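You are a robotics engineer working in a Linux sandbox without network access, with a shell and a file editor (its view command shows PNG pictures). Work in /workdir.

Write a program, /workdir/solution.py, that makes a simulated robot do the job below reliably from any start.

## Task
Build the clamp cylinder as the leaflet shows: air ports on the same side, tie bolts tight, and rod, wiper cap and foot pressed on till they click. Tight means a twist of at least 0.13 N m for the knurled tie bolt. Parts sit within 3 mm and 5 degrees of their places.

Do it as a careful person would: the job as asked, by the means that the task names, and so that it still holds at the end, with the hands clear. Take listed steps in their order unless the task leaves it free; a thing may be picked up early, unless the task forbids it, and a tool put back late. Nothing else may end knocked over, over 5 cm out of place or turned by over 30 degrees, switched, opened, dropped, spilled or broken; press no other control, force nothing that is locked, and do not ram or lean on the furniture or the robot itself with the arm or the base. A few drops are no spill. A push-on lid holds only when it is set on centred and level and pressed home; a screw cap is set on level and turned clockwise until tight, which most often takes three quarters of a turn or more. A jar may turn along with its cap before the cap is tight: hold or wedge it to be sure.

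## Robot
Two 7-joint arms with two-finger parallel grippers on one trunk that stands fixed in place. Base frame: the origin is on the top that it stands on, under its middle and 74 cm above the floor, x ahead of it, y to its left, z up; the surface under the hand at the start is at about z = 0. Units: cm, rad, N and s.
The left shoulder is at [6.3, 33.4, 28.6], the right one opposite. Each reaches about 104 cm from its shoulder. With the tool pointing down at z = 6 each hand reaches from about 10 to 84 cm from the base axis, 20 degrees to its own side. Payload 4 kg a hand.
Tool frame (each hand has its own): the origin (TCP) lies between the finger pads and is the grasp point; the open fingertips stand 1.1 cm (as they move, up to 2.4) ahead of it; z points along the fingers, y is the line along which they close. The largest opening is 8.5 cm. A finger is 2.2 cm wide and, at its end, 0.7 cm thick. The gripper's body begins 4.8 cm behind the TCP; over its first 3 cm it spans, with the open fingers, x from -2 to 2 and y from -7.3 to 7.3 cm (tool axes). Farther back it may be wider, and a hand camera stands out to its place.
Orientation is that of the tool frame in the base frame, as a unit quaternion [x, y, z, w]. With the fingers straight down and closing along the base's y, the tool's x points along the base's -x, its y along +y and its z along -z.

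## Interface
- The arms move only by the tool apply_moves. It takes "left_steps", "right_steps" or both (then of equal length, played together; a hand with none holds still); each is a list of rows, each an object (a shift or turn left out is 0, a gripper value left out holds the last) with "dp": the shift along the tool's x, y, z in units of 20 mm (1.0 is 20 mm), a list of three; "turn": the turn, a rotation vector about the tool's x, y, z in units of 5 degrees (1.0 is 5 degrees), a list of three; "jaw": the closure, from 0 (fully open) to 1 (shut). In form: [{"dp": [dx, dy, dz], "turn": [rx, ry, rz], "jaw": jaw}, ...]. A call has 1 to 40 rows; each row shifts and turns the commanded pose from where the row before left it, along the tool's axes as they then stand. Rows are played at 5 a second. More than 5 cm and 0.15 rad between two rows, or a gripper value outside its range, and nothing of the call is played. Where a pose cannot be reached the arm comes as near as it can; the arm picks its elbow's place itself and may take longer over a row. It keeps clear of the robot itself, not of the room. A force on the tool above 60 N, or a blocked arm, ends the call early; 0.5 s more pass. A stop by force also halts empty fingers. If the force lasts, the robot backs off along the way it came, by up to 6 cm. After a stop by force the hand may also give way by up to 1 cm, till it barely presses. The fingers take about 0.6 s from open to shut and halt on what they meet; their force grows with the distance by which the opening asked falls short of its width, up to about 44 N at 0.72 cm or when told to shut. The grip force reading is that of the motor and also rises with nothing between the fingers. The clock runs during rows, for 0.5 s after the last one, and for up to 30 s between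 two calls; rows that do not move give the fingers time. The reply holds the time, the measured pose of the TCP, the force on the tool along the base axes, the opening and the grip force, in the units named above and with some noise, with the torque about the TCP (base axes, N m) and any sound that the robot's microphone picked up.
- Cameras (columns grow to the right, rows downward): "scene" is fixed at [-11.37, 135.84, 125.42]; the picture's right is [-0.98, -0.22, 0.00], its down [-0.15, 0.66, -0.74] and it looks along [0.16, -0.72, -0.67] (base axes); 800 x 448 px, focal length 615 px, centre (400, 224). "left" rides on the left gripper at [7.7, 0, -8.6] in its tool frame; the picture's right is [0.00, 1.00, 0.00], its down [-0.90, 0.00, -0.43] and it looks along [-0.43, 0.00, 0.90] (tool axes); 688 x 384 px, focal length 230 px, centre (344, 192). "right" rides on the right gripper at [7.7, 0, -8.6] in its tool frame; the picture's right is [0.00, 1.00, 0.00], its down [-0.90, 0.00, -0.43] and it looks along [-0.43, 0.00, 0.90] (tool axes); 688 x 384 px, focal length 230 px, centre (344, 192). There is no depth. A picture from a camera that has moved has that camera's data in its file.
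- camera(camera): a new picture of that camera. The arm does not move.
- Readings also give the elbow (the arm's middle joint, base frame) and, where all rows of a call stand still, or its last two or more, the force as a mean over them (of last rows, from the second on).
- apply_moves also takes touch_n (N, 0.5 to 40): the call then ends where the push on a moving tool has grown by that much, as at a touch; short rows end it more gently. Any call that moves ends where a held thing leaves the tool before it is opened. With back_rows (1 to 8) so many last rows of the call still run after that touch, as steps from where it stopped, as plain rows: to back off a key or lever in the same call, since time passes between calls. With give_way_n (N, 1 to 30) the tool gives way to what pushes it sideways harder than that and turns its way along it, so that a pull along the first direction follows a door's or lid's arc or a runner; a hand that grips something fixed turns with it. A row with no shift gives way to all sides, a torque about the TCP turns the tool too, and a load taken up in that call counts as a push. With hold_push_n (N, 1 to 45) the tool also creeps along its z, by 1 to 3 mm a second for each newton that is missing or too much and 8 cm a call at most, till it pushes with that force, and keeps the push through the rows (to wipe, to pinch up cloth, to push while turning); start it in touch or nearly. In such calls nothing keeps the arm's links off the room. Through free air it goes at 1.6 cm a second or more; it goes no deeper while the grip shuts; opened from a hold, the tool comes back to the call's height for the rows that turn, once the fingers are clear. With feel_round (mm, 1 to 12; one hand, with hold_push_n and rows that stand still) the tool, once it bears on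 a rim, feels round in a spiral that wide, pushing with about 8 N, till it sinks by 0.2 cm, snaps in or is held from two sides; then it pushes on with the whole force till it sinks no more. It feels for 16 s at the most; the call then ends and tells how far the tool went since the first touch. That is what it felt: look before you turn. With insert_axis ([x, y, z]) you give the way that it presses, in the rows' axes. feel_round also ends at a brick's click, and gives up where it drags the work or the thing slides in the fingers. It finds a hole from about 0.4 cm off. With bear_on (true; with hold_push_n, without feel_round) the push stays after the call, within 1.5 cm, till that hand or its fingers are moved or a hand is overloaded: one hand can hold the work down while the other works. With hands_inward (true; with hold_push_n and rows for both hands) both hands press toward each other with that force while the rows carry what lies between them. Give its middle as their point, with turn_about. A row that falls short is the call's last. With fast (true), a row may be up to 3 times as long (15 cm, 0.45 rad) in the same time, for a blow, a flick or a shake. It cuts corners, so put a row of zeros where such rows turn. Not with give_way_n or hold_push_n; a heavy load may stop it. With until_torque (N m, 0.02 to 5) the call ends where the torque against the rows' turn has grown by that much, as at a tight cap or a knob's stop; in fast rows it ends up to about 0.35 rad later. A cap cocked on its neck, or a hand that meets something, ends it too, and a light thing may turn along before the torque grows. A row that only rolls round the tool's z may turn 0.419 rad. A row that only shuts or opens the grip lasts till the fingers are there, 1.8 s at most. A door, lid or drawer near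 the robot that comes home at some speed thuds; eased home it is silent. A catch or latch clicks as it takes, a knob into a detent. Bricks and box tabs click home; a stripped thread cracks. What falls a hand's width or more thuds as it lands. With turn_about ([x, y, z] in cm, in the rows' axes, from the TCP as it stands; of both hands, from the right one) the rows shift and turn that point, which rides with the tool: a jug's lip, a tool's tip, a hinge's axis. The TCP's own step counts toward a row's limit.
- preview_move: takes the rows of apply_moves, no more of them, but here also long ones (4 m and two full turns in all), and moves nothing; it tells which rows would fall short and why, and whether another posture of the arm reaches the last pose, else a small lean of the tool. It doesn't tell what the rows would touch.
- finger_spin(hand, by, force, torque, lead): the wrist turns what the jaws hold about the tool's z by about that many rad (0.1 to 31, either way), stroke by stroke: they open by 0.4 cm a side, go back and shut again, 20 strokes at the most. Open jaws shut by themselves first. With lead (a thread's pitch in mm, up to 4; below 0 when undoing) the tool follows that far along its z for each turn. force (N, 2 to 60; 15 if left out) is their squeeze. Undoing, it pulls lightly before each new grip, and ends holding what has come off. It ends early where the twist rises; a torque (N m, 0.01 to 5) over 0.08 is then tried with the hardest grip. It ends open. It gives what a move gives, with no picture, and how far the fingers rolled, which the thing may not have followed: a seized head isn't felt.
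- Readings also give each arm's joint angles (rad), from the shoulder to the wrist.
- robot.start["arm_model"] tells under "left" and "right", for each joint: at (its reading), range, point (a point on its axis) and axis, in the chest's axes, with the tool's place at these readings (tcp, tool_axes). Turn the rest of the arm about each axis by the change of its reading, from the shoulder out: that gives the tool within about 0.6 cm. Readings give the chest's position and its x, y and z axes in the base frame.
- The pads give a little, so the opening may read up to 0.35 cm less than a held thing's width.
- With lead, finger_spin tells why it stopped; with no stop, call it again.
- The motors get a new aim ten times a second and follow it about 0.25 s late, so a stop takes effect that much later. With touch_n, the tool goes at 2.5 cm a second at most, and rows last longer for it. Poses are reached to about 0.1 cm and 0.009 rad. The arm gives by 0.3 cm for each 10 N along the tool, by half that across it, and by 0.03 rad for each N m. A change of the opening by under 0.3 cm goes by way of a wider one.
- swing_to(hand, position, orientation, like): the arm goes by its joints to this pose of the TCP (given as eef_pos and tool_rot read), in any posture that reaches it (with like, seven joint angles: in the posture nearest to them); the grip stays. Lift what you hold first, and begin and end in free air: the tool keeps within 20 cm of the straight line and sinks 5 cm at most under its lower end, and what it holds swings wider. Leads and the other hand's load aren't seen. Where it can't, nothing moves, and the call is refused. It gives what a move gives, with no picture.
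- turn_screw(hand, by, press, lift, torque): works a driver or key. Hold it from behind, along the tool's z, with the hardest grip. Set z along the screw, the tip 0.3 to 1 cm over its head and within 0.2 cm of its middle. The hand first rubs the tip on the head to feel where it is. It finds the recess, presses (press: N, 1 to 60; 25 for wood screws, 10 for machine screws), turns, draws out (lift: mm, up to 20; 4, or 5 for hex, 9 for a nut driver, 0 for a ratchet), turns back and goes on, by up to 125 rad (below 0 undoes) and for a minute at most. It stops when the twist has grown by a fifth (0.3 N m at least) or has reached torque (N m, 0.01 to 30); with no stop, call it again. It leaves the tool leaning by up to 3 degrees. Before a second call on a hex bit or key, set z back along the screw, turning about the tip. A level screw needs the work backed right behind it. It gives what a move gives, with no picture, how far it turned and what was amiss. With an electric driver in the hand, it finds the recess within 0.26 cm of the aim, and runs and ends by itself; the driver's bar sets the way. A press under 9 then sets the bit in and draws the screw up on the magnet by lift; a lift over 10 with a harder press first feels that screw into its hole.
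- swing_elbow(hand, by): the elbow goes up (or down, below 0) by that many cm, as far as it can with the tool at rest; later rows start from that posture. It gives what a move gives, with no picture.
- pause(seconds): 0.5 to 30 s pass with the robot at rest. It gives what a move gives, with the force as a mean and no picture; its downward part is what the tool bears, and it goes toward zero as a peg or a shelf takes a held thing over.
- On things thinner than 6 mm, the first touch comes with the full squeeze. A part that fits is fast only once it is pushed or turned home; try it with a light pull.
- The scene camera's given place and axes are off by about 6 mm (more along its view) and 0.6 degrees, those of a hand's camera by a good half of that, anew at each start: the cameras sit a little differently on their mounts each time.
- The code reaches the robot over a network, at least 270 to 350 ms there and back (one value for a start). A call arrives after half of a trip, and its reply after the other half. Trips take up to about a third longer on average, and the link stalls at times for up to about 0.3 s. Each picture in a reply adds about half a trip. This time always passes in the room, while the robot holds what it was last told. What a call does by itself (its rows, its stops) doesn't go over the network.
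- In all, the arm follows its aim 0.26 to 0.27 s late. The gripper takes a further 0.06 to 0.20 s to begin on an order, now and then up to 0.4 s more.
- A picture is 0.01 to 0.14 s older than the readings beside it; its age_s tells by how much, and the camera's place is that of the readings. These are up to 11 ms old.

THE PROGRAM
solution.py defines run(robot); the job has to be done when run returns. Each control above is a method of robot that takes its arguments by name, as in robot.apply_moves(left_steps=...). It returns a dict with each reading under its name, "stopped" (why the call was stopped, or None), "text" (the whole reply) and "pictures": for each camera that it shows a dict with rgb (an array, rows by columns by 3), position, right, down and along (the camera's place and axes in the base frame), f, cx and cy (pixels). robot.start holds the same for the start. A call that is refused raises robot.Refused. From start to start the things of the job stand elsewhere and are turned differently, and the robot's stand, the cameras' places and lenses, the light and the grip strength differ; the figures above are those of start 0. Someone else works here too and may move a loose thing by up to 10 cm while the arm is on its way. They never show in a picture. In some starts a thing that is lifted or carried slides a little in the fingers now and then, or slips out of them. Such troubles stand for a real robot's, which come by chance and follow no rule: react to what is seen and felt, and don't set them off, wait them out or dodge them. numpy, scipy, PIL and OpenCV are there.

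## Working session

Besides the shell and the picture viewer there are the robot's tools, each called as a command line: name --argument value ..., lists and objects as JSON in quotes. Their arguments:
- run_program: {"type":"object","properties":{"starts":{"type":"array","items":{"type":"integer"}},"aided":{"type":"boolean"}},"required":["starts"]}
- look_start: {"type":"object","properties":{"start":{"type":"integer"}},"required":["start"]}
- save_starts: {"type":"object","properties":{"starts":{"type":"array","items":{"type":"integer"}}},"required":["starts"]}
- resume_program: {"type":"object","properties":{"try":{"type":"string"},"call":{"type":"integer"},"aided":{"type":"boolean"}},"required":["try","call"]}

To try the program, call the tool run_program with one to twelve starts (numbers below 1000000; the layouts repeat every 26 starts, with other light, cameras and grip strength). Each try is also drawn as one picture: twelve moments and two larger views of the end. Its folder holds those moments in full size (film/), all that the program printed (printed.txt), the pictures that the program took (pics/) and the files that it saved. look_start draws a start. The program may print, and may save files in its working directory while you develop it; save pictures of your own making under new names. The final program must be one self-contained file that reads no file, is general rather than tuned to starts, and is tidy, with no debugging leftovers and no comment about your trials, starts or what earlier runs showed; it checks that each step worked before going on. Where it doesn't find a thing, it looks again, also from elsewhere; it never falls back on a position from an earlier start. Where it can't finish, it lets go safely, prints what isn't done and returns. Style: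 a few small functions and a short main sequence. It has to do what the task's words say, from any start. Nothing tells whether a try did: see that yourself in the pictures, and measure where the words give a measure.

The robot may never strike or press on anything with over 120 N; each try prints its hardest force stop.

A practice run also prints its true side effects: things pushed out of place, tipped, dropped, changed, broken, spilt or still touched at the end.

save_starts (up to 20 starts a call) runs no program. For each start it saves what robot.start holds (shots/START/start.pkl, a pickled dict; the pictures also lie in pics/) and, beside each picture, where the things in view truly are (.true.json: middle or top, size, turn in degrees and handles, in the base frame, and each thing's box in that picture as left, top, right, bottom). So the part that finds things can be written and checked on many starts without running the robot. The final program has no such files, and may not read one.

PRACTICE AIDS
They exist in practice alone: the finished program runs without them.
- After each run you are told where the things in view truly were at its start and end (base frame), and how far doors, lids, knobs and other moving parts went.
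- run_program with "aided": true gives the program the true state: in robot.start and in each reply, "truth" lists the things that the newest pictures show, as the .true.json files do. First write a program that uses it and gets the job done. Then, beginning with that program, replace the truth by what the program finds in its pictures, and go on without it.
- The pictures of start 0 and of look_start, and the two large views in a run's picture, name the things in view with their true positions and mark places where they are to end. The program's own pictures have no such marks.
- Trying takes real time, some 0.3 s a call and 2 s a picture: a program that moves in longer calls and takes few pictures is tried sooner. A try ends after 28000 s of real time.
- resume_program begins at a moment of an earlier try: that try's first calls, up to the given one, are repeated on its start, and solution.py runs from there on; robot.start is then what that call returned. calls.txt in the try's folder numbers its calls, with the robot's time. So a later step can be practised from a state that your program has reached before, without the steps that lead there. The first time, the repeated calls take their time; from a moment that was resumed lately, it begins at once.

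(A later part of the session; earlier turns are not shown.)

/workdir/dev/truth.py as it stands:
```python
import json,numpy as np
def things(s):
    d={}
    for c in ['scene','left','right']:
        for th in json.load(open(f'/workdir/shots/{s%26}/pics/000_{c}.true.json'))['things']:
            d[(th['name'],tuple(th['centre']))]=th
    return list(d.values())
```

```bash
cd /workdir
cat > dev/cal_test.py <<'EOF'
import numpy as np, cv2, pickle
from scipy.spatial.transform import Rotation as Rot
from scipy.optimize import least_squares
from scipy.ndimage import map_coordinates
log=pickle.load(open('runs/006_start0/log.pkl','rb'))
V=[]
for name,h,r,last in log:
    p=r['pictures'][h]
    A=np.array([p['right'],p['down'],p['along']]).T
    V.append(dict(h=h,name=name,A=Rot.from_matrix(A).as_matrix(),o=np.array(p['position']),f=p['f'],g=p['rgb'].astype(np.float32).mean(2),rgb=p['rgb']))
print(A.T@Rot.from_quat(last[h+'_tool_rot']).as_matrix(), Rot.from_quat(last[h+'_tool_rot']).inv().apply(np.array(p['position'])-last[h+'_eef_pos']))
def proj(v,c,P,k1=0,fs=1):
    A=v['A']@Rot.from_rotvec(c[:3]).as_matrix(); o=v['o']+v['A']@c[3:6]
    q=(P-o)@A; u=q[:,:2]/q[:,2:]
    u=u*(1+k1*(u**2).sum(1,keepdims=True))
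    return u*v['f']*fs+[344,192]
def model(g):
    x,y,yaw,zt,hw,hb,rb,zp,pw,sw,zs,rs=g
    P=[];T=[];ids=[]
    def sq(hw,z,k):
        t=np.linspace(-.85,.85,14)*hw
        for a in range(4):
            R=Rot.from_euler('z',a*90,degrees=True)
            P.append(R.apply(np.c_[t*0+hw,t,t*0+z]));T.append(np.tile(R.apply([0,1,0]),(len(t),1)));ids.extend([k]*len(t))
    def circ(cx,cy,z,r,k):
        t=np.linspace(0,2*np.pi,16,endpoint=False)
        P.append(np.c_[cx+r*np.cos(t),cy+r*np.sin(t),t*0+z]);T.append(np.c_[-np.sin(t),np.cos(t),t*0]);ids.extend([k]*len(t))
    sq(hw,zt,0); sq(pw,zp,1)
    for a in(-1,1):
        for b in(-1,1):
            circ(a*hb,b*hb,zt,rb,2); circ(a*sw,b*sw,zs,rs,3)
    R=Rot.from_euler('z',yaw)
    return R.apply(np.vstack(P))+[x,y,0],R.apply(np.vstack(T)),np.array(ids)
def edges(v,uv,n,pol,rad):
    s=np.arange(-rad,rad+.01,.25)
    pts=uv[:,None]+n[:,None]*s[None,:,None]
    I=map_coordinates(v['g'],[pts[...,1]-.5,pts[...,0]-.5],order=3,mode='nearest')
    G=(I[:,4:]-I[:,:-4])*pol[:,None]; ss=s[2:-2]
    k=np.clip(G.argmax(1),1,len(ss)-2); i=np.arange(len(k))
    a,b,c=G[i,k-1],G[i,k],G[i,k+1]
    d=ss[k]+.25*np.clip(.5*(a-c)/np.minimum(a-2*b+c,-1e-6),-1,1)
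    return d,b
g=np.array([30,10,0,3.0,3.5,2.75,.45,1.0,6.5,5.6,1.1,.52]); C={'left':np.array([0,0,0,-.3,0,0.]),'right':np.zeros(6)}; k1=0;fs=1
for it,rad in enumerate((9,7,5,4,3,2.5,2,2)):
    P,T,ids=model(g); obs=[]
    pol=np.array([-1,1,1,-1])[ids]
    for v in V:
        uv=proj(v,C[v['h']],P,k1,fs); t=proj(v,C[v['h']],P+.01*T,k1,fs)-uv; t/=np.linalg.norm(t,axis=1,keepdims=True)
        n=np.c_[-t[:,1],t[:,0]]
        d,w=edges(v,uv,n,pol,rad)
        ok=(w>8)&(uv[:,1]<232)&(uv[:,1]>3)
        obs.append((ok,uv+n*d[:,None],n))
    def res(x):
        P,_,_=model(x[:12]); c={'left':x[12:18],'right':x[18:24]}
        return np.concatenate([((proj(v,c[v['h']],P[ok],x[24]*(it>5),1+x[25]*(it>5))-q[ok])*n[ok]).sum(1) for v,(ok,q,n) in zip(V,obs)]+[x[24:]*1e-3])
    r=least_squares(res,np.r_[g,C['left'],C['right'],k1,fs-1],loss='cauchy',f_scale=max(.3,rad/6))
    x=r.x;g=x[:12];C={'left':x[12:18],'right':x[18:24]};k1=x[24];fs=1+x[25]
    if it>4:print(np.round(g,3),'\n',np.round(x[12:],4),np.median(np.abs(r.fun)))
k=0
for v,(ok,q,n) in zip(V,obs):
    e=r.fun[k:k+ok.sum()];k+=ok.sum(); good=np.abs(e)<1
    sh=np.linalg.lstsq(n[ok][good],e[good],rcond=None)[0]
    print(v['h'],v['name'],[round(float(np.median(np.abs(e[ids[ok]==j]))),2) for j in range(4)],np.round(sh,2))
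EOF
python3 dev/cal_test.py
```

```text
[[ 6.33042213e-05  1.00000036e+00 -8.41639897e-04]
 [-9.02325822e-01 -2.62792078e-04 -4.31150197e-01]
 [-4.31149575e-01  8.26726583e-04  9.02325685e-01]] [ 7.56161895 -0.02447345 -8.68635251]
[3.0336e+01 1.0022e+01 1.0000e-03 2.6270e+00 3.5080e+00 3.0830e+00
 1.4500e-01 7.3600e-01 6.5900e+00 5.6890e+00 9.5900e-01 5.5800e-01] 
 [ 3.200e-03 -3.800e-03  4.000e-04 -3.871e-01 -1.313e-01  4.848e-01
  9.000e-04 -2.500e-03 -1.000e-03 -7.740e-02  7.730e-02  9.037e-01
  0.000e+00  0.000e+00] 0.30932512609383217
[3.0341e+01 1.0022e+01 1.0000e-03 2.6140e+00 3.5080e+00 3.0700e+00
 1.2000e-01 7.2500e-01 6.5920e+00 5.6920e+00 9.4300e-01 5.5800e-01] 
 [ 2.700e-03 -4.000e-03  1.000e-04 -3.819e-01 -1.454e-01  5.122e-01
  3.000e-04 -2.300e-03 -1.000e-03 -8.310e-02  6.050e-02  9.385e-01
 -3.600e-03 -9.000e-04] 0.28939280157337116
[3.0340e+01 1.0022e+01 1.0000e-03 2.6160e+00 3.5090e+00 3.0610e+00
 1.1000e-01 7.2800e-01 6.5930e+00 5.6930e+00 9.4700e-01 5.5800e-01] 
 [ 2.800e-03 -4.000e-03  1.000e-04 -3.817e-01 -1.419e-01  5.053e-01
  2.000e-04 -2.400e-03 -9.000e-04 -8.170e-02  5.850e-02  9.299e-01
 -2.800e-03 -8.000e-04] 0.274691797570605
left fix0_0_8 [0.52, 0.44, 1.24, 0.79] [ 0.34 -0.37]
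left fix0_0_16 [0.24, 0.11, 1.11, 0.18] [ 0.13 -0.09]
left fix-60_0_8 [0.38, 0.29, 1.22, 0.27] [ 0.15 -0.3 ]
left fix-120_0_8 [0.24, 0.12, 1.14, 0.36] [-0.24  0.02]
left fix-120_30_8 [0.03, 0.17, 1.11, 0.11] [-0.21 -0.02]
left fix-180_0_9 [0.26, 0.1, 0.87, 0.11] [0.07 0.25]
left fix-180_0_18 [0.14, 0.23, 0.68, 0.17] [-0.12  0.1 ]
left fix-180_-25_12 [0.2, 0.09, 0.7, 0.21] [0.05 0.33]
left fix-90_-25_8 [0.2, 0.14, 1.35, 0.32] [-0.1   0.09]
left fix-90_0_12 [0.3, 0.1, 1.04, 0.18] [-0.23 -0.08]
right fix0_0_10 [0.18, 0.16, 0.9, 1.44] [-0.17 -0.23]
right fix0_0_16 [0.32, 0.15, 1.12, 0.39] [-0.15  0.18]
right fix-45_0_10 [0.14, 0.11, 1.16, 0.2] [-0.07  0.01]
right fix-90_0_10 [0.23, 0.42, 0.53, 0.31] [0.29 0.07]
right fix-90_30_9 [0.83, 0.35, 0.34, 0.49] [0.31 0.44]
right fix-90_0_20 [0.26, 0.24, 0.99, 0.38] [ 0.33 -0.02]
right fix-135_0_10 [0.2, 0.25, 0.37, 0.55] [ 0.46 -0.28]
right fix-180_0_10 [0.11, 0.18, 0.53, 0.54] [ 0.04 -0.42]
right fix-180_-20_12 [0.08, 0.13, 0.71, 1.01] [-0.05 -0.37]
```

```bash
cd /workdir; cat >> dev/cal_test.py <<'EOF'
P,T,ids=model(g); ims=[]
for v in [V[i] for i in (0,4,7,8,14,18)]:
    uv=proj(v,C[v['h']],P); c=uv.mean(0).astype(int); x0,y0=c[0]-105,max(0,c[1]-90)
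    im=cv2.resize(v['rgb'][y0:y0+180,x0:x0+210,::-1],None,fx=3,fy=3,interpolation=cv2.INTER_CUBIC)
    for p in (uv-[x0,y0])*3-.5: cv2.circle(im,(int(p[0]*16),int(p[1]*16)),20,(0,0,255),-1,cv2.LINE_AA,4)
    ims.append(im)
cv2.imwrite('tmp/a.png',np.vstack([np.hstack(ims[:3]),np.hstack(ims[3:])]))
for name,h,r,last in log:
    p=r['pictures'][h]; R=Rot.from_quat(last[h+'_tool_rot']); A=np.array([p['right'],p['down'],p['along']]).T
    print(h,np.round(R.inv().apply(np.array(p['position'])-last[h+'_eef_pos']),2),np.round((R.inv()*Rot.from_matrix(A)).as_rotvec(),4),p['age_s'])
EOF
python3 dev/cal_test.py | tail -19
```

```text
left [ 7.72  0.03 -8.62] [-0.3474 -0.3502  1.5411] 0.079
left [ 7.71  0.06 -8.64] [-0.3461 -0.3485  1.5414] 0.093
left [ 7.71 -0.03 -8.61] [-0.3488 -0.3493  1.5426] 0.099
left [ 7.68 -0.07 -8.63] [-0.3489 -0.3486  1.5417] 0.086
left [ 7.71 -0.06 -8.6 ] [-0.3501 -0.3504  1.5428] 0.097
left [ 7.63 -0.06 -8.62] [-0.3506 -0.3466  1.5432] 0.087
left [ 7.61 -0.07 -8.6 ] [-0.3506 -0.3463  1.5431] 0.098
left [ 7.62 -0.06 -8.59] [-0.3502 -0.3467  1.5431] 0.093
left [ 7.71 -0.03 -8.64] [-0.3483 -0.3504  1.5411] 0.074
left [ 7.72 -0.07 -8.63] [-0.3515 -0.3511  1.5413] 0.073
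right [ 7.8   0.05 -8.73] [-0.3482 -0.3502  1.5411] 0.097
right [ 7.77  0.06 -8.72] [-0.3463 -0.3488  1.5412] 0.085
right [ 7.81 -0.03 -8.7 ] [-0.3489 -0.3501  1.5404] 0.067
right [ 7.74 -0.11 -8.73] [-0.3503 -0.3494  1.5406] 0.089
right [ 7.77 -0.09 -8.68] [-0.3484 -0.351   1.5427] 0.087
right [ 7.72 -0.1  -8.72] [-0.3494 -0.3504  1.5416] 0.096
right [ 7.67 -0.11 -8.73] [-0.3503 -0.35    1.5432] 0.095
right [ 7.57 -0.06 -8.72] [-0.3496 -0.3474  1.5421] 0.087
right [ 7.56 -0.02 -8.69] [-0.3502 -0.3489  1.5425] 0.085
```

View /workdir/tmp/a.png

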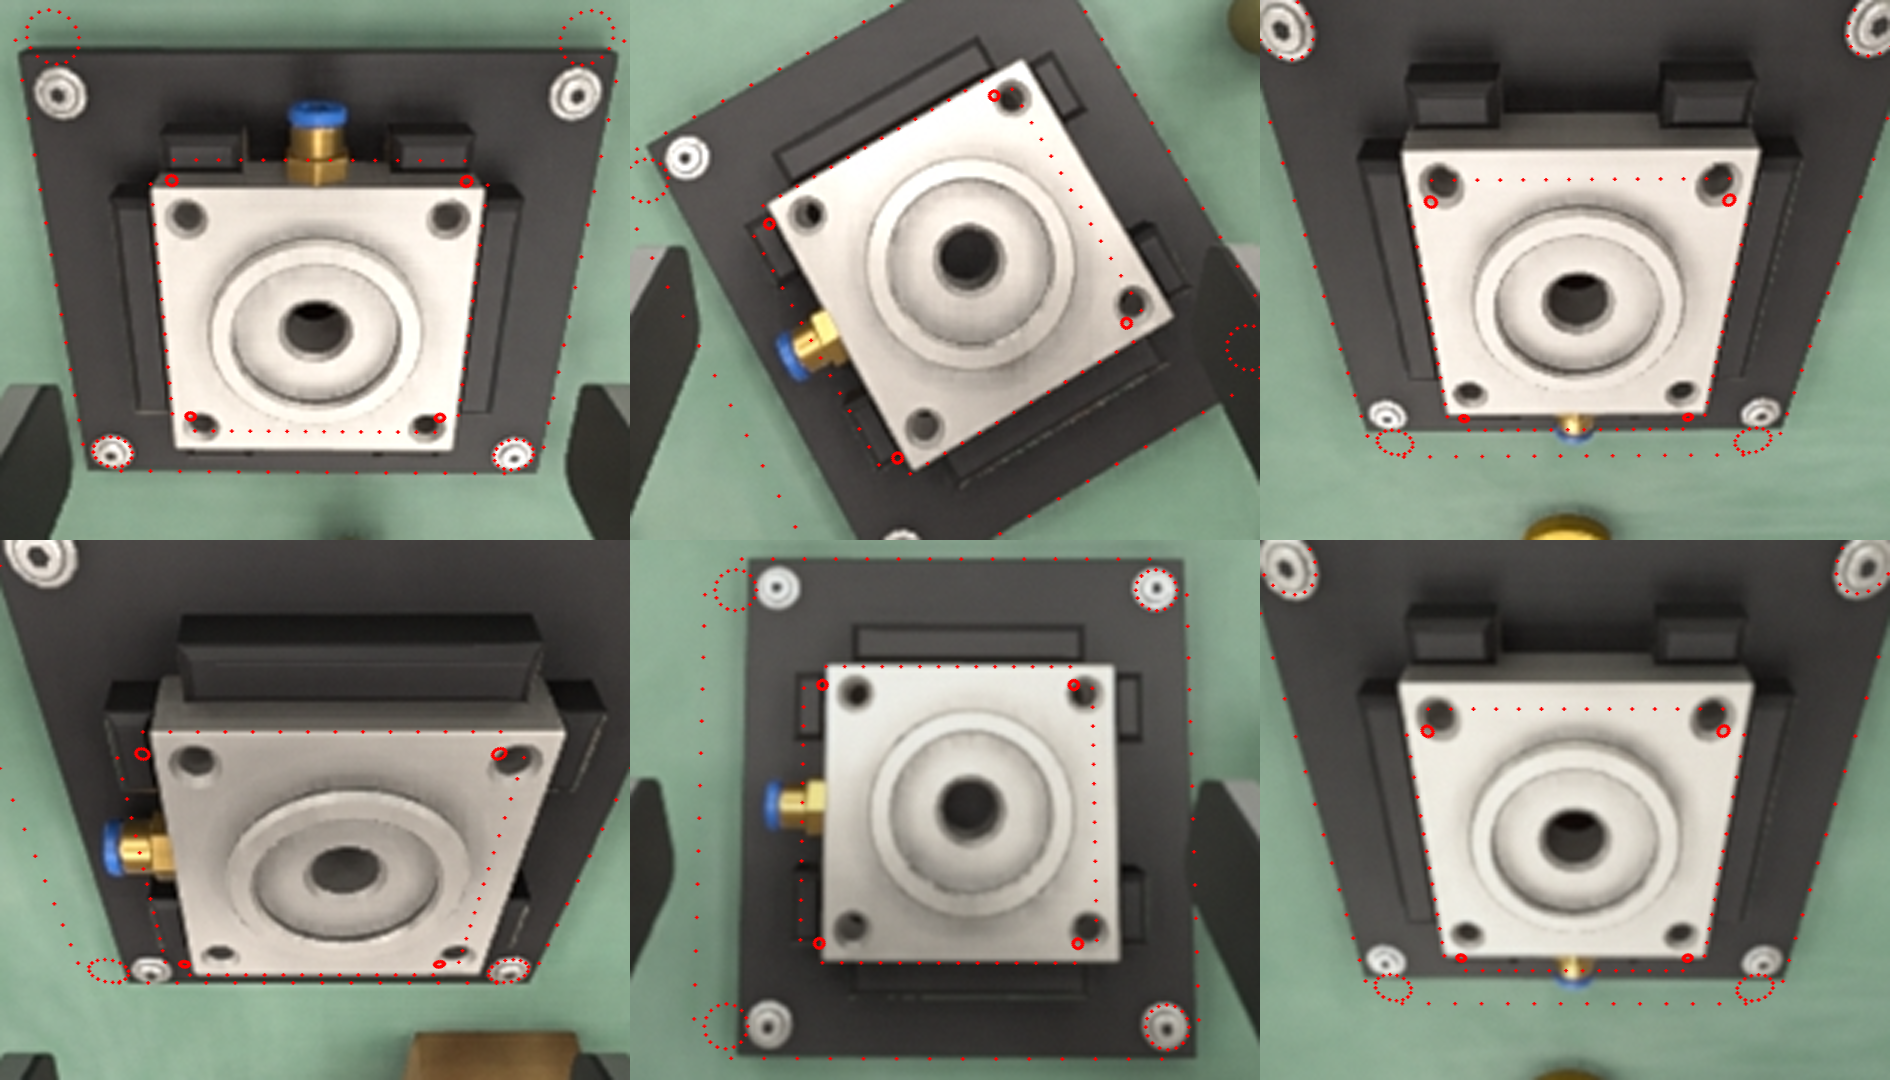

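```bash
cd /workdir; python3 - <<'EOF'
s=open('dev/cal_test.py').read()
s=s[:s.index('P,T,ids=model(g); ims=[]')]
s=s.replace("x,y,yaw,zt,hw,hb,rb,zp,pw,sw,zs,rs=g","x,y,yaw,zt,hw,px,sx,zp,pw,sw,zs,rs=g")
s=s.replace("def sq(hw,z,k):\n        t=np.linspace(-.85,.85,14)*hw\n        for a in range(4):","def sq(hx,hy,z,k):\n        for a in range(4):\n            hw=(hx,hy)[a%2];t=np.linspace(-.85,.85,14)*(hy,hx)[a%2]")
s=s.replace("sq(hw,zt,0); sq(pw,zp,1)","sq(hw,hw,zt,0); sq(px,pw,zp,1)").replace("circ(a*hb,b*hb,zt,rb,2); circ(a*sw,b*sw,zs,rs,3)","circ(a*sx,b*sw,zs,rs,3)")
s=s.replace("g=np.array([30,10,0,3.0,3.5,2.75,.45,1.0,6.5,5.6,1.1,.52])","g=np.array([31,10,0,2.6,3.5,6.0,5.1,.7,6.6,5.7,.9,.55])")
s=s.replace("'left':np.array([0,0,0,-.3,0,0.]),'right':np.zeros(6)","'left':np.array([0,0,0,-.38,0,0.3]),'right':np.array([0,0,0,0,0,0.3])")
s=s.replace("for j in range(4)","for j in (0,1,3)").replace("if it>4","if it in(5,7)")
s=s.replace("    V.append(","""    import sys
    if len(sys.argv)>1:
        R=Rot.from_quat(last[h+'_tool_rot']); p=dict(p); p['position']=R.apply([7.7,0,-8.6])+last[h+'_eef_pos']
        if sys.argv[1]=='2': A=R.as_matrix()@np.array([[0,1,0],[-.9023,0,-.4311],[-.4311,0,.9023]]).T
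    V.append(""")
s=s.replace("import numpy as np,","import numpy as np; np.set_printoptions(suppress=True,linewidth=150)\nimport ")
open('dev/cal_test.py','w').write(s)
EOF
python3 dev/cal_test.py | tail -23;  python3 dev/cal_test.py 1 | tail -23;  python3 dev/cal_test.py 2| tail -23 | head -4
```

```text
[30.913 10.025  0.002  2.617  3.518  6.023  5.107  0.713  6.61   5.707  0.948  0.566] 
 [ 0.0029 -0.0017  0.0009 -0.447  -0.1311  0.4403 -0.0001 -0.003  -0.0025 -0.0617  0.0533  0.8824  0.      0.    ] 0.22715123407347748
[30.911 10.025  0.002  2.624  3.514  6.015  5.1    0.723  6.601  5.699  0.959  0.566] 
 [ 0.0034 -0.0015  0.0012 -0.4517 -0.1188  0.4275  0.0004 -0.003  -0.0024 -0.0615  0.0669  0.8685  0.0016  0.0015] 0.22520437402206145
left fix0_0_8 [0.84, 0.49, 0.58] [ 0.63 -0.36]
left fix0_0_16 [0.3, 0.19, 0.19] [ 0.25 -0.12]
left fix-60_0_8 [0.45, 0.51, 0.22] [ 0.11 -0.65]
left fix-120_0_8 [0.2, 0.07, 0.29] [-0.23  0.03]
left fix-120_30_8 [0.14, 0.2, 0.14] [-0.09 -0.13]
left fix-180_0_9 [0.46, 0.2, 0.31] [0.34 0.32]
left fix-180_0_18 [0.11, 0.21, 0.13] [-0.14  0.13]
left fix-180_-25_12 [0.31, 0.15, 0.26] [0.26 0.26]
left fix-90_-25_8 [0.17, 0.32, 0.34] [-0.31  0.04]
left fix-90_0_12 [0.16, 0.23, 0.22] [-0.24 -0.13]
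right fix0_0_10 [0.28, 0.29, 0.33] [-0.23  0.42]
right fix0_0_16 [0.19, 0.17, 0.24] [-0.17  0.28]
right fix-45_0_10 [0.08, 0.06, 0.19] [-0.06  0.09]
right fix-90_0_10 [0.23, 0.2, 0.23] [0.29 0.01]
right fix-90_30_9 [0.56, 0.23, 0.32] [0.21 0.43]
right fix-90_0_20 [0.21, 0.12, 0.21] [ 0.19 -0.05]
right fix-135_0_10 [0.12, 0.13, 0.29] [ 0.26 -0.16]
right fix-180_0_10 [0.13, 0.27, 0.26] [-0.06 -0.41]
right fix-180_-20_12 [0.17, 0.17, 0.41] [-0.07 -0.47]
[30.985  9.97  -0.001  2.581  3.512  6.013  5.104  0.675  6.606  5.705  0.907  0.565] 
 [ 0.0028 -0.0048  0.0018 -0.3783 -0.1168  0.4677 -0.0007 -0.0041 -0.0003 -0.0512  0.0874  0.8338  0.      0.    ] 0.1889085941522711
[30.983  9.971 -0.001  2.591  3.508  6.     5.096  0.694  6.595  5.696  0.921  0.565] 
 [ 0.0034 -0.005   0.0018 -0.3753 -0.0999  0.421  -0.0001 -0.004  -0.0002 -0.053   0.1037  0.7849  0.0019  0.0034] 0.1836976836508328
left fix0_0_8 [0.3, 0.38, 0.17] [0.19 0.09]
left fix0_0_16 [0.35, 0.35, 0.26] [0.4  0.23]
left fix-60_0_8 [0.15, 0.08, 0.16] [-0.1   0.13]
left fix-120_0_8 [0.24, 0.13, 0.21] [-0.08  0.21]
left fix-120_30_8 [0.24, 0.25, 0.21] [ 0.18 -0.3 ]
left fix-180_0_9 [0.21, 0.08, 0.12] [ 0.03 -0.03]
left fix-180_0_18 [0.17, 0.17, 0.13] [-0.12 -0.02]
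left fix-180_-25_12 [0.09, 0.19, 0.16] [-0.09 -0.06]
left fix-90_-25_8 [0.14, 0.13, 0.22] [ 0.05 -0.06]
left fix-90_0_12 [0.23, 0.17, 0.21] [-0.23 -0.07]
right fix0_0_10 [0.13, 0.33, 0.2] [-0.2   0.23]
right fix0_0_16 [0.13, 0.19, 0.21] [-0.05  0.12]
right fix-45_0_10 [0.28, 0.27, 0.31] [-0.17 -0.34]
right fix-90_0_10 [0.19, 0.16, 0.12] [-0.1   0.02]
right fix-90_30_9 [0.45, 0.05, 0.2] [0.28 0.19]
right fix-90_0_20 [0.24, 0.14, 0.2] [0.02 0.05]
right fix-135_0_10 [0.07, 0.16, 0.19] [ 0.12 -0.08]
right fix-180_0_10 [0.09, 0.13, 0.16] [-0.06  0.16]
right fix-180_-20_12 [0.23, 0.28, 0.22] [ 0.26 -0.12]
[30.994 10.001 -0.001  2.584  3.512  6.011  5.109  0.692  6.602  5.706  0.908  0.567] 
 [ 0.0043 -0.0027  0.0027 -0.4126 -0.1178  0.4572  0.0005 -0.0048 -0.001  -0.0345  0.0935  0.8212  0.      0.    ] 0.1645021075789771
[30.992 10.001 -0.001  2.601  3.505  5.994  5.095  0.714  6.584  5.691  0.93   0.565] 
 [ 0.0054 -0.0026  0.0027 -0.4136 -0.091   0.3947  0.0014 -0.0047 -0.001  -0.0358  0.1178  0.7556  0.0032  0.0049] 0.16308531614027155
```

```bash
cd /workdir
cat > dev/motion.py <<'EOF'
import numpy as np, cv2, pickle
from scipy.spatial.transform import Rotation as Rot
HANDS=('left','right')
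SHOULDER={'left':np.array([6.,33.,28.6]),'right':np.array([6.,-33.,28.6])}
JAWS=[1,.85,.7,.55,.4,.2,0]; GAPS=[0,1.26,2.52,3.82,5.13,6.87,8.52]; TIPS=[2.42,2.44,2.39,2.27,2.07,1.68,1.08]
def jaw_for(gap): return float(np.interp(gap,GAPS,JAWS))
def tip_for(gap): return float(np.interp(gap,GAPS,TIPS))
def wrap(a): return (a+180)%360-180
def down(yaw,tilt=0):
    return Rot.from_euler('ZY',[yaw,180+tilt],degrees=True)
def bearing(h,p):
    d=np.asarray(p)[:2]-SHOULDER[h][:2]
    return np.hypot(*d),np.degrees(np.arctan2(d[1],d[0]))
class Arm:
    def __init__(s,robot,h,log):
        s.robot=robot;s.h=h;s.last=robot.start;s.log=log;s.verbose=True
        s.sync()
    pos=property(lambda s:np.array(s.last[s.h+'_eef_pos']))
    rot=property(lambda s:Rot.from_quat(s.last[s.h+'_tool_rot']))
    gap=property(lambda s:s.last[s.h+'_finger_gap'])
    force=property(lambda s:np.array(s.last[s.h+'_force']))
    def sync(s): s.p,s.R=s.pos,s.rot
    def angles(s):
        m=s.R.as_matrix(); yaw=np.degrees(np.arctan2(-m[0,1],m[1,1])); tilt=np.degrees(np.arctan2(m[2,0],-m[2,2]))
        return yaw,tilt
    def rows(s,poses):
        p0,R0=s.p,s.R;out=[]
        for p,R in poses:
            out.append({'dp':(R0.inv().apply(p-p0)/2).tolist(),'turn':((R0.inv()*R).as_rotvec(degrees=True)/5).tolist()}); p0,R0=p,R
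        return out
    def play(s,poses,jaw=None,**kw):
        for i in range(0,len(poses),40):
            rows=s.rows(poses[i:i+40])
            if jaw is not None: rows[0]['jaw']=jaw
            s.last=s.robot.apply_moves(**{s.h+'_steps':rows},**kw)
            s.p,s.R=poses[i:i+40][-1]; p,R=s.p,s.R
            if s.last['stopped']:
                s.sync(); break
        if s.verbose: print(s.h[0],np.round(p,2),'err',np.round(s.pos-p,2),np.round((s.rot*R.inv()).as_rotvec(degrees=True),2),'F',s.force,'gap',s.gap,'t',s.last['time'],(s.last['stopped'] or '')[:150],s.extra())
        return not s.last['stopped']
    def extra(s):
        return {k:v for k,v in s.last.items() if not any(k.startswith(a) for a in('left','right','chest','time','text','stopped','pictures','truth'))} or ''
    def line(s,p,R=None,step=4.5,start=None):
        p0,R0=start or (s.p,s.R); R=R0 if R is None else R; p=np.array(p,float)
        rv=(R0.inv()*R).as_rotvec(); n=max(1,int(np.ceil(max(np.linalg.norm(p-p0)/step,np.linalg.norm(rv)/.14))))
        return [(p0+(p-p0)*k/n,R0*Rot.from_rotvec(rv*k/n)) for k in range(1,n+1)]
    def move(s,p,R=None,step=4.5,still=0,**kw):
        poses=s.line(p,R,step); return s.play(poses+poses[-1:]*still,**kw)
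    def route(s,p,yaw,tilt,high):
        y0,t0=s.angles(); r0,a0=bearing(s.h,s.p); r1,a1=bearing(s.h,p)
        q=s.last[s.h+'_joint angles']; twist=np.degrees(q[4]+q[6])*(1 if s.h=='right' else -1)
        psi0=twist+wrap(y0-a0-180-twist); psi1=wrap(yaw-a1-180)
        turn=psi1-psi0+a1-a0
        n=int(np.ceil(max(np.hypot(r1-r0,np.radians(a1-a0)*max(r0,r1))/4.5,np.radians(np.hypot(turn,tilt-t0))/.14,1)))
        poses=s.line([*s.p[:2],high]) if abs(high-s.p[2])>.1 else []
        for k in np.arange(1,n+1)/n:
            r,a=r0+(r1-r0)*k,np.radians(a0+(a1-a0)*k)
            poses.append((np.array([*(SHOULDER[s.h][:2]+r*np.array([np.cos(a),np.sin(a)])),high]),down(y0+turn*k,t0+(tilt-t0)*k)))
        return poses+s.line(p,start=poses[-1])
    def travel(s,p,yaw,tilt=0,high=26,**kw):
        return s.play(s.route(np.array(p,float),yaw,tilt,high),**kw)
    def fine(s,p,tol=.04,tries=4):
        for i in range(tries):
            e=np.array(p)-s.pos; e[2]=0
            if np.hypot(*e[:2])<tol: break
            s.move(s.p+e)
    def jaw(s,j):
        s.last=s.robot.apply_moves(**{s.h+'_steps':[{'jaw':j}]})
        if s.verbose: print(s.h[0],'jaw',round(j,2),'gap',s.gap,s.last[s.h+'_gripper_force'],s.pos,s.force,s.last['stopped'] or '',s.extra())
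    def pic(s,name=None):
        r=s.robot.camera(camera=s.h)
        s.log.append((name,s.h,dict(r),dict(s.last)))
        return r
EOF
cat dev/motion.py > solution.py; cat >> solution.py <<'EOF'
F=np.array([31.,10.])
def run(robot):
    log=[]; L,R=Arm(robot,'left',log),Arm(robot,'right',log)
    try: job(robot,L,R)
    finally: pickle.dump(log,open('log.pkl','wb'))
def show(r,name):
    for t in r.get('truth',[]):
        if t['name']==name: print('   TRUTH',t)
def pick(A,xy,d,tipz,yaw,high=24):
    z=tipz+tip_for(d)
    A.travel([*xy,z+3],yaw,high=high,jaw=jaw_for(d+1.6)); A.move([*xy,z]); A.fine([*xy,z]); A.jaw(1.0)
    off=A.rot.inv().apply([*(np.array(xy)-A.pos[:2]),0]); off[1]=0
    return off,A.pos[2]
def put(A,B,name,off,z0,first,last,yaw,d,high=24,press=0):
    """z0: TCP z minus part bottom"""
    xy=F-down(yaw).apply(off)[:2]
    A.travel([*xy,first+z0+.6],yaw,high=high); A.fine([*xy,0]); A.pic(name+'_held'); show(B.pic(name+'_side'),name)
    A.move([*A.p[:2],last+z0-.4],step=.15,touch_n=4); print('  bottom at',A.pos[2]-z0)
    if press:
        A.play([(A.p,A.R)]*12,hold_push_n=press); A.sync(); print(A.last['text'].split('chest axes')[1]); print('  bottom at',A.pos[2]-z0)
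    A.jaw(jaw_for(d+1.2)); A.move(A.p+[0,0,5]); A.pic(name+'_after'); show(B.pic(name+'_side2'),name)
def job(robot,L,R):
    L.travel([31,17,9],-90+180,-25,high=25)
    off,z=pick(R,(18.2,10.2),3.6,.4,-90)
    put(R,L,'yellow buffer',off,z,2.9,2.2,0,3.6)
    off,z=pick(R,(37,-3.5),2.3,5.5,0+90)
    put(R,L,'piston',off,z-2.4,3.6,1.6,0,2.3)
EOF
python3 - <<'EOF'
import sys; sys.path.insert(0,'/workdir/dev')
from motion import *
print(down(30,20).as_matrix().round(2)); print((Rot.from_euler('z',30,degrees=True)*Rot.from_quat([0,1,0,0])*Rot.from_euler('y',20,degrees=True)).as_matrix().round(2))
m=down(30,20).as_matrix();print(np.degrees(np.arctan2(-m[0,1],m[1,1])),np.degrees(np.arctan2(m[2,0],-m[2,2])))
for y in (0,90,-90): print(y,down(y,-25).apply([7.7,0,-8.6]),down(y,-25).apply([0,0,-31]))
EOF
```

```text
[[-0.81 -0.5  -0.3 ]
 [-0.47  0.87 -0.17]
 [ 0.34  0.   -0.94]]
[[-0.81 -0.5  -0.3 ]
 [-0.47  0.87 -0.17]
 [ 0.34  0.   -0.94]]
29.999999999999996 19.999999999999993
0 [-10.61308701   0.           4.54008635] [-13.10116611   0.          28.0955414 ]
90 [-1.94497196e-15 -1.06130870e+01  4.54008635e+00] [-2.58126853e-15 -1.31011661e+01  2.80955414e+01]
-90 [-1.94497196e-15  1.06130870e+01  4.54008635e+00] [-2.58126853e-15  1.31011661e+01  2.80955414e+01]
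```

```bash
cd /workdir; python3 -c "
import sys; sys.path.insert(0,'dev')
from truth import *
for t in things(16): print(t['name'],t['centre'],t['yaw'])"; python3 -c "
import cv2,numpy as np
cv2.imwrite('tmp/a.png',np.hstack([cv2.imread('shots/16/pics/000_scene.png')[40:424,200:700],cv2.imread('shots/16/pics/000_left.png')]))"
```

```text
yellow buffer [43.3, -7.6, 0.5] -174.0
yellow buffer [53.8, 21.9, 0.5] 79.0
piston [37.0, -23.5, 4.8] -90.0
blue piston seal [15.7, -11.0, 0.4] 29.0
black guide ring [35.7, 14.7, 0.4] -96.0
piston plate [11.5, 22.4, 0.4] -95.0
cylinder barrel [14.0, 11.0, 5.0] -32.0
front end cap [36.6, 29.6, 2.0] 73.0
bronze bush [24.6, 5.0, 1.6] 80.0
dust boot [21.5, -23.0, 1.0] 175.0
piston rod [37.0, -30.3, 10.2] -90.0
red wiper cap [29.1, -21.7, 1.0] 141.0
clamp foot [35.5, -58.8, 1.4] 121.0
knurled tie bolt [37.0, -35.5, 7.7] -90.0
knurled tie bolt [37.0, -40.3, 7.7] -90.0
knurled tie bolt [37.0, -45.1, 7.7] -90.0
```

View /workdir/tmp/a.png

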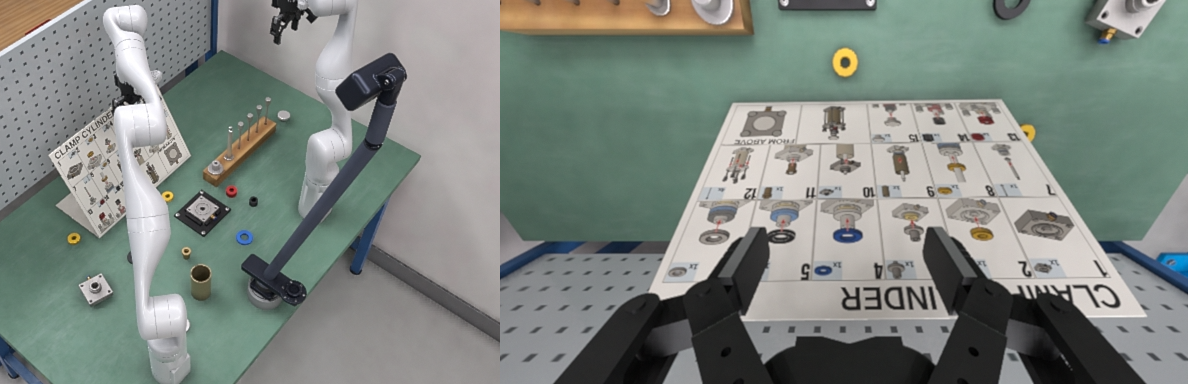

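```bash
cd /workdir; cat > dev/exp1.py <<'EOF'
F=np.array([31.,-10.])
def run(robot):
    log=[]; L,R=Arm(robot,'left',log),Arm(robot,'right',log)
    try: job(robot,L,R)
    finally: pickle.dump(log,open('log.pkl','wb'))
def near(r,name,xy):
    T=[t for t in r.get('truth',[]) if t['name']==name]
    return min(T,key=lambda t:np.hypot(*(np.array(t['centre'][:2])-xy))) if T else None
def show(r,name):
    t=near(r,name,F); print('   TRUTH',t and {k:t[k] for k in('name','centre','yaw','tilt','foot_top_z')})
def pick(A,name,xy,d,tipz,yaw,high=24,hover=4):
    print('== pick',name)
    z=tipz+tip_for(d)
    A.travel([*xy,z+hover],yaw,high=high,jaw=jaw_for(d+1.6))
    t=near(A.pic(name+'_hover'),name,np.array(xy)); print(t)
    if t: xy=t['centre'][:2]
    A.move([*xy,z+hover]); A.move([*xy,z]); A.fine([*xy,z]); A.jaw(1.0)
    off=A.rot.inv().apply([*(np.array(xy)-A.pos[:2]),0]); off[1]=0
    return off,A.pos[2]
def tail(A): print(A.last['text'].split('chest axes')[1].split('\n',1)[1:])
def put(A,name,off,z0,first,last,yaw,d,high=24,press=0,at=None):
    xy=(F if at is None else at)-down(yaw).apply(off)[:2]
    A.travel([*xy,first+z0+.6],yaw,high=high); A.fine([*xy,0]); show(A.pic(name+'_held'),name)
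    A.move([*A.p[:2],last+z0],step=.2,touch_n=4); print('  bottom at',A.pos[2]-z0)
    if press:
        for f in press:
            A.play([(A.p,A.R)]*8,hold_push_n=f); A.sync(); tail(A); print('  bottom at',A.pos[2]-z0)
    A.jaw(jaw_for(d+1.2)); A.move(A.p+[0,0,5]); show(A.pic(name+'_after'),name)
def calib(A,yaws):
    for i,y in enumerate(yaws):
        A.travel([*F,(9,16,9)[i]],y,high=(24,16,16)[i]); A.move(A.p); A.pic('cal')
def job(robot,L,R):
    R.travel([30,-45,28],0,high=30)
    L.move([40,-7.7,30]); calib(L,(-90,-45,0)); L.travel([36,30,26],0)
    calib(R,(-150,-90,0))
    off,z=pick(R,'yellow buffer',(43.3,-7.6),3.6,.4,0,high=14)
    put(R,'yellow buffer',off,z,3.0,2.0,0,3.6,high=10)
    off,z=pick(R,'piston',(37,-23.5),2.3,5.3,-90,high=16)
    put(R,'piston',off,z-2.4,3.6,1.4,-90,2.3,high=14)
    R.travel([35,-45,26],-90)
    off,z=pick(L,'blue piston seal',(15.7,-11),5,.15,-90)
    put(L,'blue piston seal',off,z,6.8,3.9,-90,5,high=14)
    off,z=pick(L,'black guide ring',(35.7,14.7),4.8,.15,-90,high=16)
    put(L,'black guide ring',off,z,6.8,4.6,-90,4.8,high=14)
    L.travel([36,40,26],-90)
    off,z=pick(R,'piston plate',(11.5,22.4),4.9,.15,180,high=24)
    put(R,'piston plate',off,z,6.8,5.4,-90,4.9,high=18)
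    off,z=pick(R,'piston rod',(37,-30.3),1.2,14.4,-90,high=26,hover=5)
    put(R,'piston rod',off,z-2.6,6.8,4.8,-90,1.2,high=25,press=(10,20,30,40))
EOF
cat dev/motion.py dev/exp1.py > solution.py
```

```text
(no output)
```

run_program --starts '[16]' --aided true

```text
start 16: the program ran to its end; ended at 230 s after 130 calls; force stops 0; side effects: none; picture: runs/007_start16/film.png
truly, at the start (base frame, cm): yellow buffer middle [43.3, -7.6, 0.5], turned -174.0 degrees; yellow buffer middle [53.8, 21.9, 0.5], turned 79.0 degrees; piston middle [37.0, -23.5, 4.8], turned -90.0 degrees; blue piston seal middle [15.7, -11.0, 0.4], turned 29.0 degrees; black guide ring middle [35.7, 14.7, 0.4], turned -96.0 degrees; piston plate middle [11.5, 22.4, 0.4], turned -95.0 degrees; cylinder barrel middle [14.0, 11.0, 5.0], turned -32.0 degrees; front end cap middle [36.6, 29.6, 2.0], turned 73.0 degrees; bronze bush middle [24.6, 5.0, 1.6], turned 80.0 degrees; dust boot middle [21.5, -23.0, 1.0], turned 175.0 degrees; piston rod middle [37.0, -30.3, 10.2], turned -90.0 degrees; red wiper cap middle [29.1, -21.7, 1.0], turned 141.0 degrees; clamp foot middle [35.5, -58.8, 1.4], turned 121.0 degrees; knurled tie bolt middle [37.0, -35.5, 7.7], turned -90.0 degrees; knurled tie bolt middle [37.0, -40.3, 7.7], turned -90.0 degrees; knurled tie bolt middle [37.0, -45.1, 7.7], turned -90.0 degrees
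truly, at the end (base frame, cm): yellow buffer middle [39.3, -9.8, 0.5], turned 54.0 degrees; yellow buffer middle [53.8, 21.9, 0.5], turned 79.0 degrees; piston middle [46.4, -10.7, 2.2], turned -105.0 degrees; blue piston seal middle [14.6, -11.1, 0.4], turned 30.0 degrees; black guide ring middle [31.1, -9.9, 3.4], turned -99.0 degrees; piston plate middle [31.2, -9.8, 4.2], turned -8.0 degrees; cylinder barrel middle [14.0, 11.0, 5.0], turned -32.0 degrees; front end cap middle [36.6, 29.6, 2.0], turned 73.0 degrees; bronze bush middle [24.6, 5.0, 1.6], turned 80.0 degrees; dust boot middle [21.5, -23.0, 1.0], turned 175.0 degrees; piston rod middle [31.1, -10.2, 10.8], turned -90.0 degrees; red wiper cap middle [29.1, -21.7, 1.0], turned 141.0 degrees; clamp foot middle [35.5, -58.8, 1.4], turned 121.0 degrees; knurled tie bolt middle [37.0, -35.5, 7.7], turned -90.0 degrees; knurled tie bolt middle [37.0, -40.3, 7.7], turned -90.0 degrees; knurled tie bolt middle [37.0, -45.1, 7.7], turned -90.0 degrees
1}
r [ 36.71 -30.49  16.84] err [ 0.18  0.19 -0.28] [ 0.24  0.08 -0.16] F [-0.8 -0.2 -0.5] gap 2.87 t 199.0  {'stops so far': 1}
r [ 36.82 -30.49  16.84] err [ 0.08  0.18 -0.28] [ 0.24  0.08 -0.16] F [1.  0.2 1. ] gap 2.87 t 200.1  {'stops so far': 1}
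r [ 36.92 -30.48  16.84] err [ 0.11  0.26 -0.25] [ 0.24  0.08 -0.16] F [ 0.2  0.2 -0.6] gap 2.87 t 201.2  {'stops so far': 1}
r [ 36.89 -30.56  16.84] err [ 0.18  0.25 -0.28] [ 0.24  0.08 -0.16] F [ 0.3  1.  -0.4] gap 2.87 t 202.4  {'stops so far': 1}
r jaw 1.0 gap 1.41 26.9 [ 37.06 -30.31  16.55] [-0.2 -0.4 -1.1]  {'stops so far': 1}
r [ 31.   -10.01  21.35] err [ 0.02  0.38 -0.04] [ 0.32  0.16 -0.16] F [ 0.1  0.1 -1.5] gap 1.41 t 206.7  {'stops so far': 1}
r [ 30.98 -10.39  21.35] err [ 0.11  0.24 -0.14] [ 0.24  0.08 -0.16] F [ 0.   0.5 -2.3] gap 1.41 t 207.8  {'stops so far': 1}
r [ 30.89 -10.25  21.35] err [ 0.11  0.29 -0.14] [ 0.24  0.08 -0.16] F [-0.3  0.1 -1.2] gap 1.41 t 208.9  {'stops so far': 1}
r [ 30.89 -10.3   21.35] err [ 0.11  0.34 -0.13] [ 0.24  0.08 -0.16] F [ 0.   0.9 -1.3] gap 1.41 t 210.0  {'stops so far': 1}
r [ 30.89 -10.35  21.35] err [ 0.08  0.23 -0.21] [ 0.24  0.08 -0.16] F [ 0.4  0.4 -1.6] gap 1.41 t 211.1  {'stops so far': 1}
   TRUTH {'name': 'piston rod', 'centre': [31.0, -10.1, 14.8], 'yaw': -90.0, 'tilt': 1, 'foot_top_z': [7.2, 22.5]}
r [ 30.89 -10.35  18.75] err [ 0.13  0.22 -0.28] [ 0.24  0.08 -0.16] F [ 0.1 -0.6 -1.2] gap 1.41 t 215.4  {'stops so far': 1}
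  bottom at 4.519999999999998
r [ 30.89 -10.35  18.75] err [ 0.19  0.29 -1.61] [ 0.32  0.   -0.16] F [-1.3 -0.1  7.9] gap 1.41 t 217.9  {'stops so far': 1}
['stops so far: 1']
  bottom at 3.1899999999999995
r [ 31.08 -10.06  17.14] err [ 0.03  0.1  -0.54] [ 0.08 -0.08 -0.  ] F [-0.6  0.5 15.2] gap 1.41 t 220.4  {'stops so far': 1}
['stops so far: 1']
  bottom at 2.6500000000000004
r [31.11 -9.96 16.6 ] err [ 0.01  0.04 -1.56] [0. 0. 0.] F [-1.6  0.8 15.4] gap 1.41 t 222.9  {'stops so far': 1}
['stops so far: 1']
  bottom at 1.089999999999998
r [31.12 -9.92 15.04] err [ 0.04  0.04 -1.45] [-0.41 -0.08  0.08] F [-3.9 -2.8 38.1] gap 1.41 t 225.4  {'stops so far': 1}
['stops so far: 1']
  bottom at -0.3600000000000012
r jaw 0.71 gap 2.41 0.1 [31.15 -9.88 13.63] [-0.5  0.3  0.8]  {'stops so far': 1}
r [31.16 -9.88 18.59] err [-0.14 -0.23 -1.59] [ 0.41  0.08 -0.08] F [0.8 0.1 0.2] gap 2.41 t 229.4  {'stops so far': 1}
   TRUTH {'name': 'piston rod', 'centre': [31.1, -10.2, 10.8], 'yaw': -90.0, 'tilt': 0, 'foot_top_z': [3.2, 18.4]}
```

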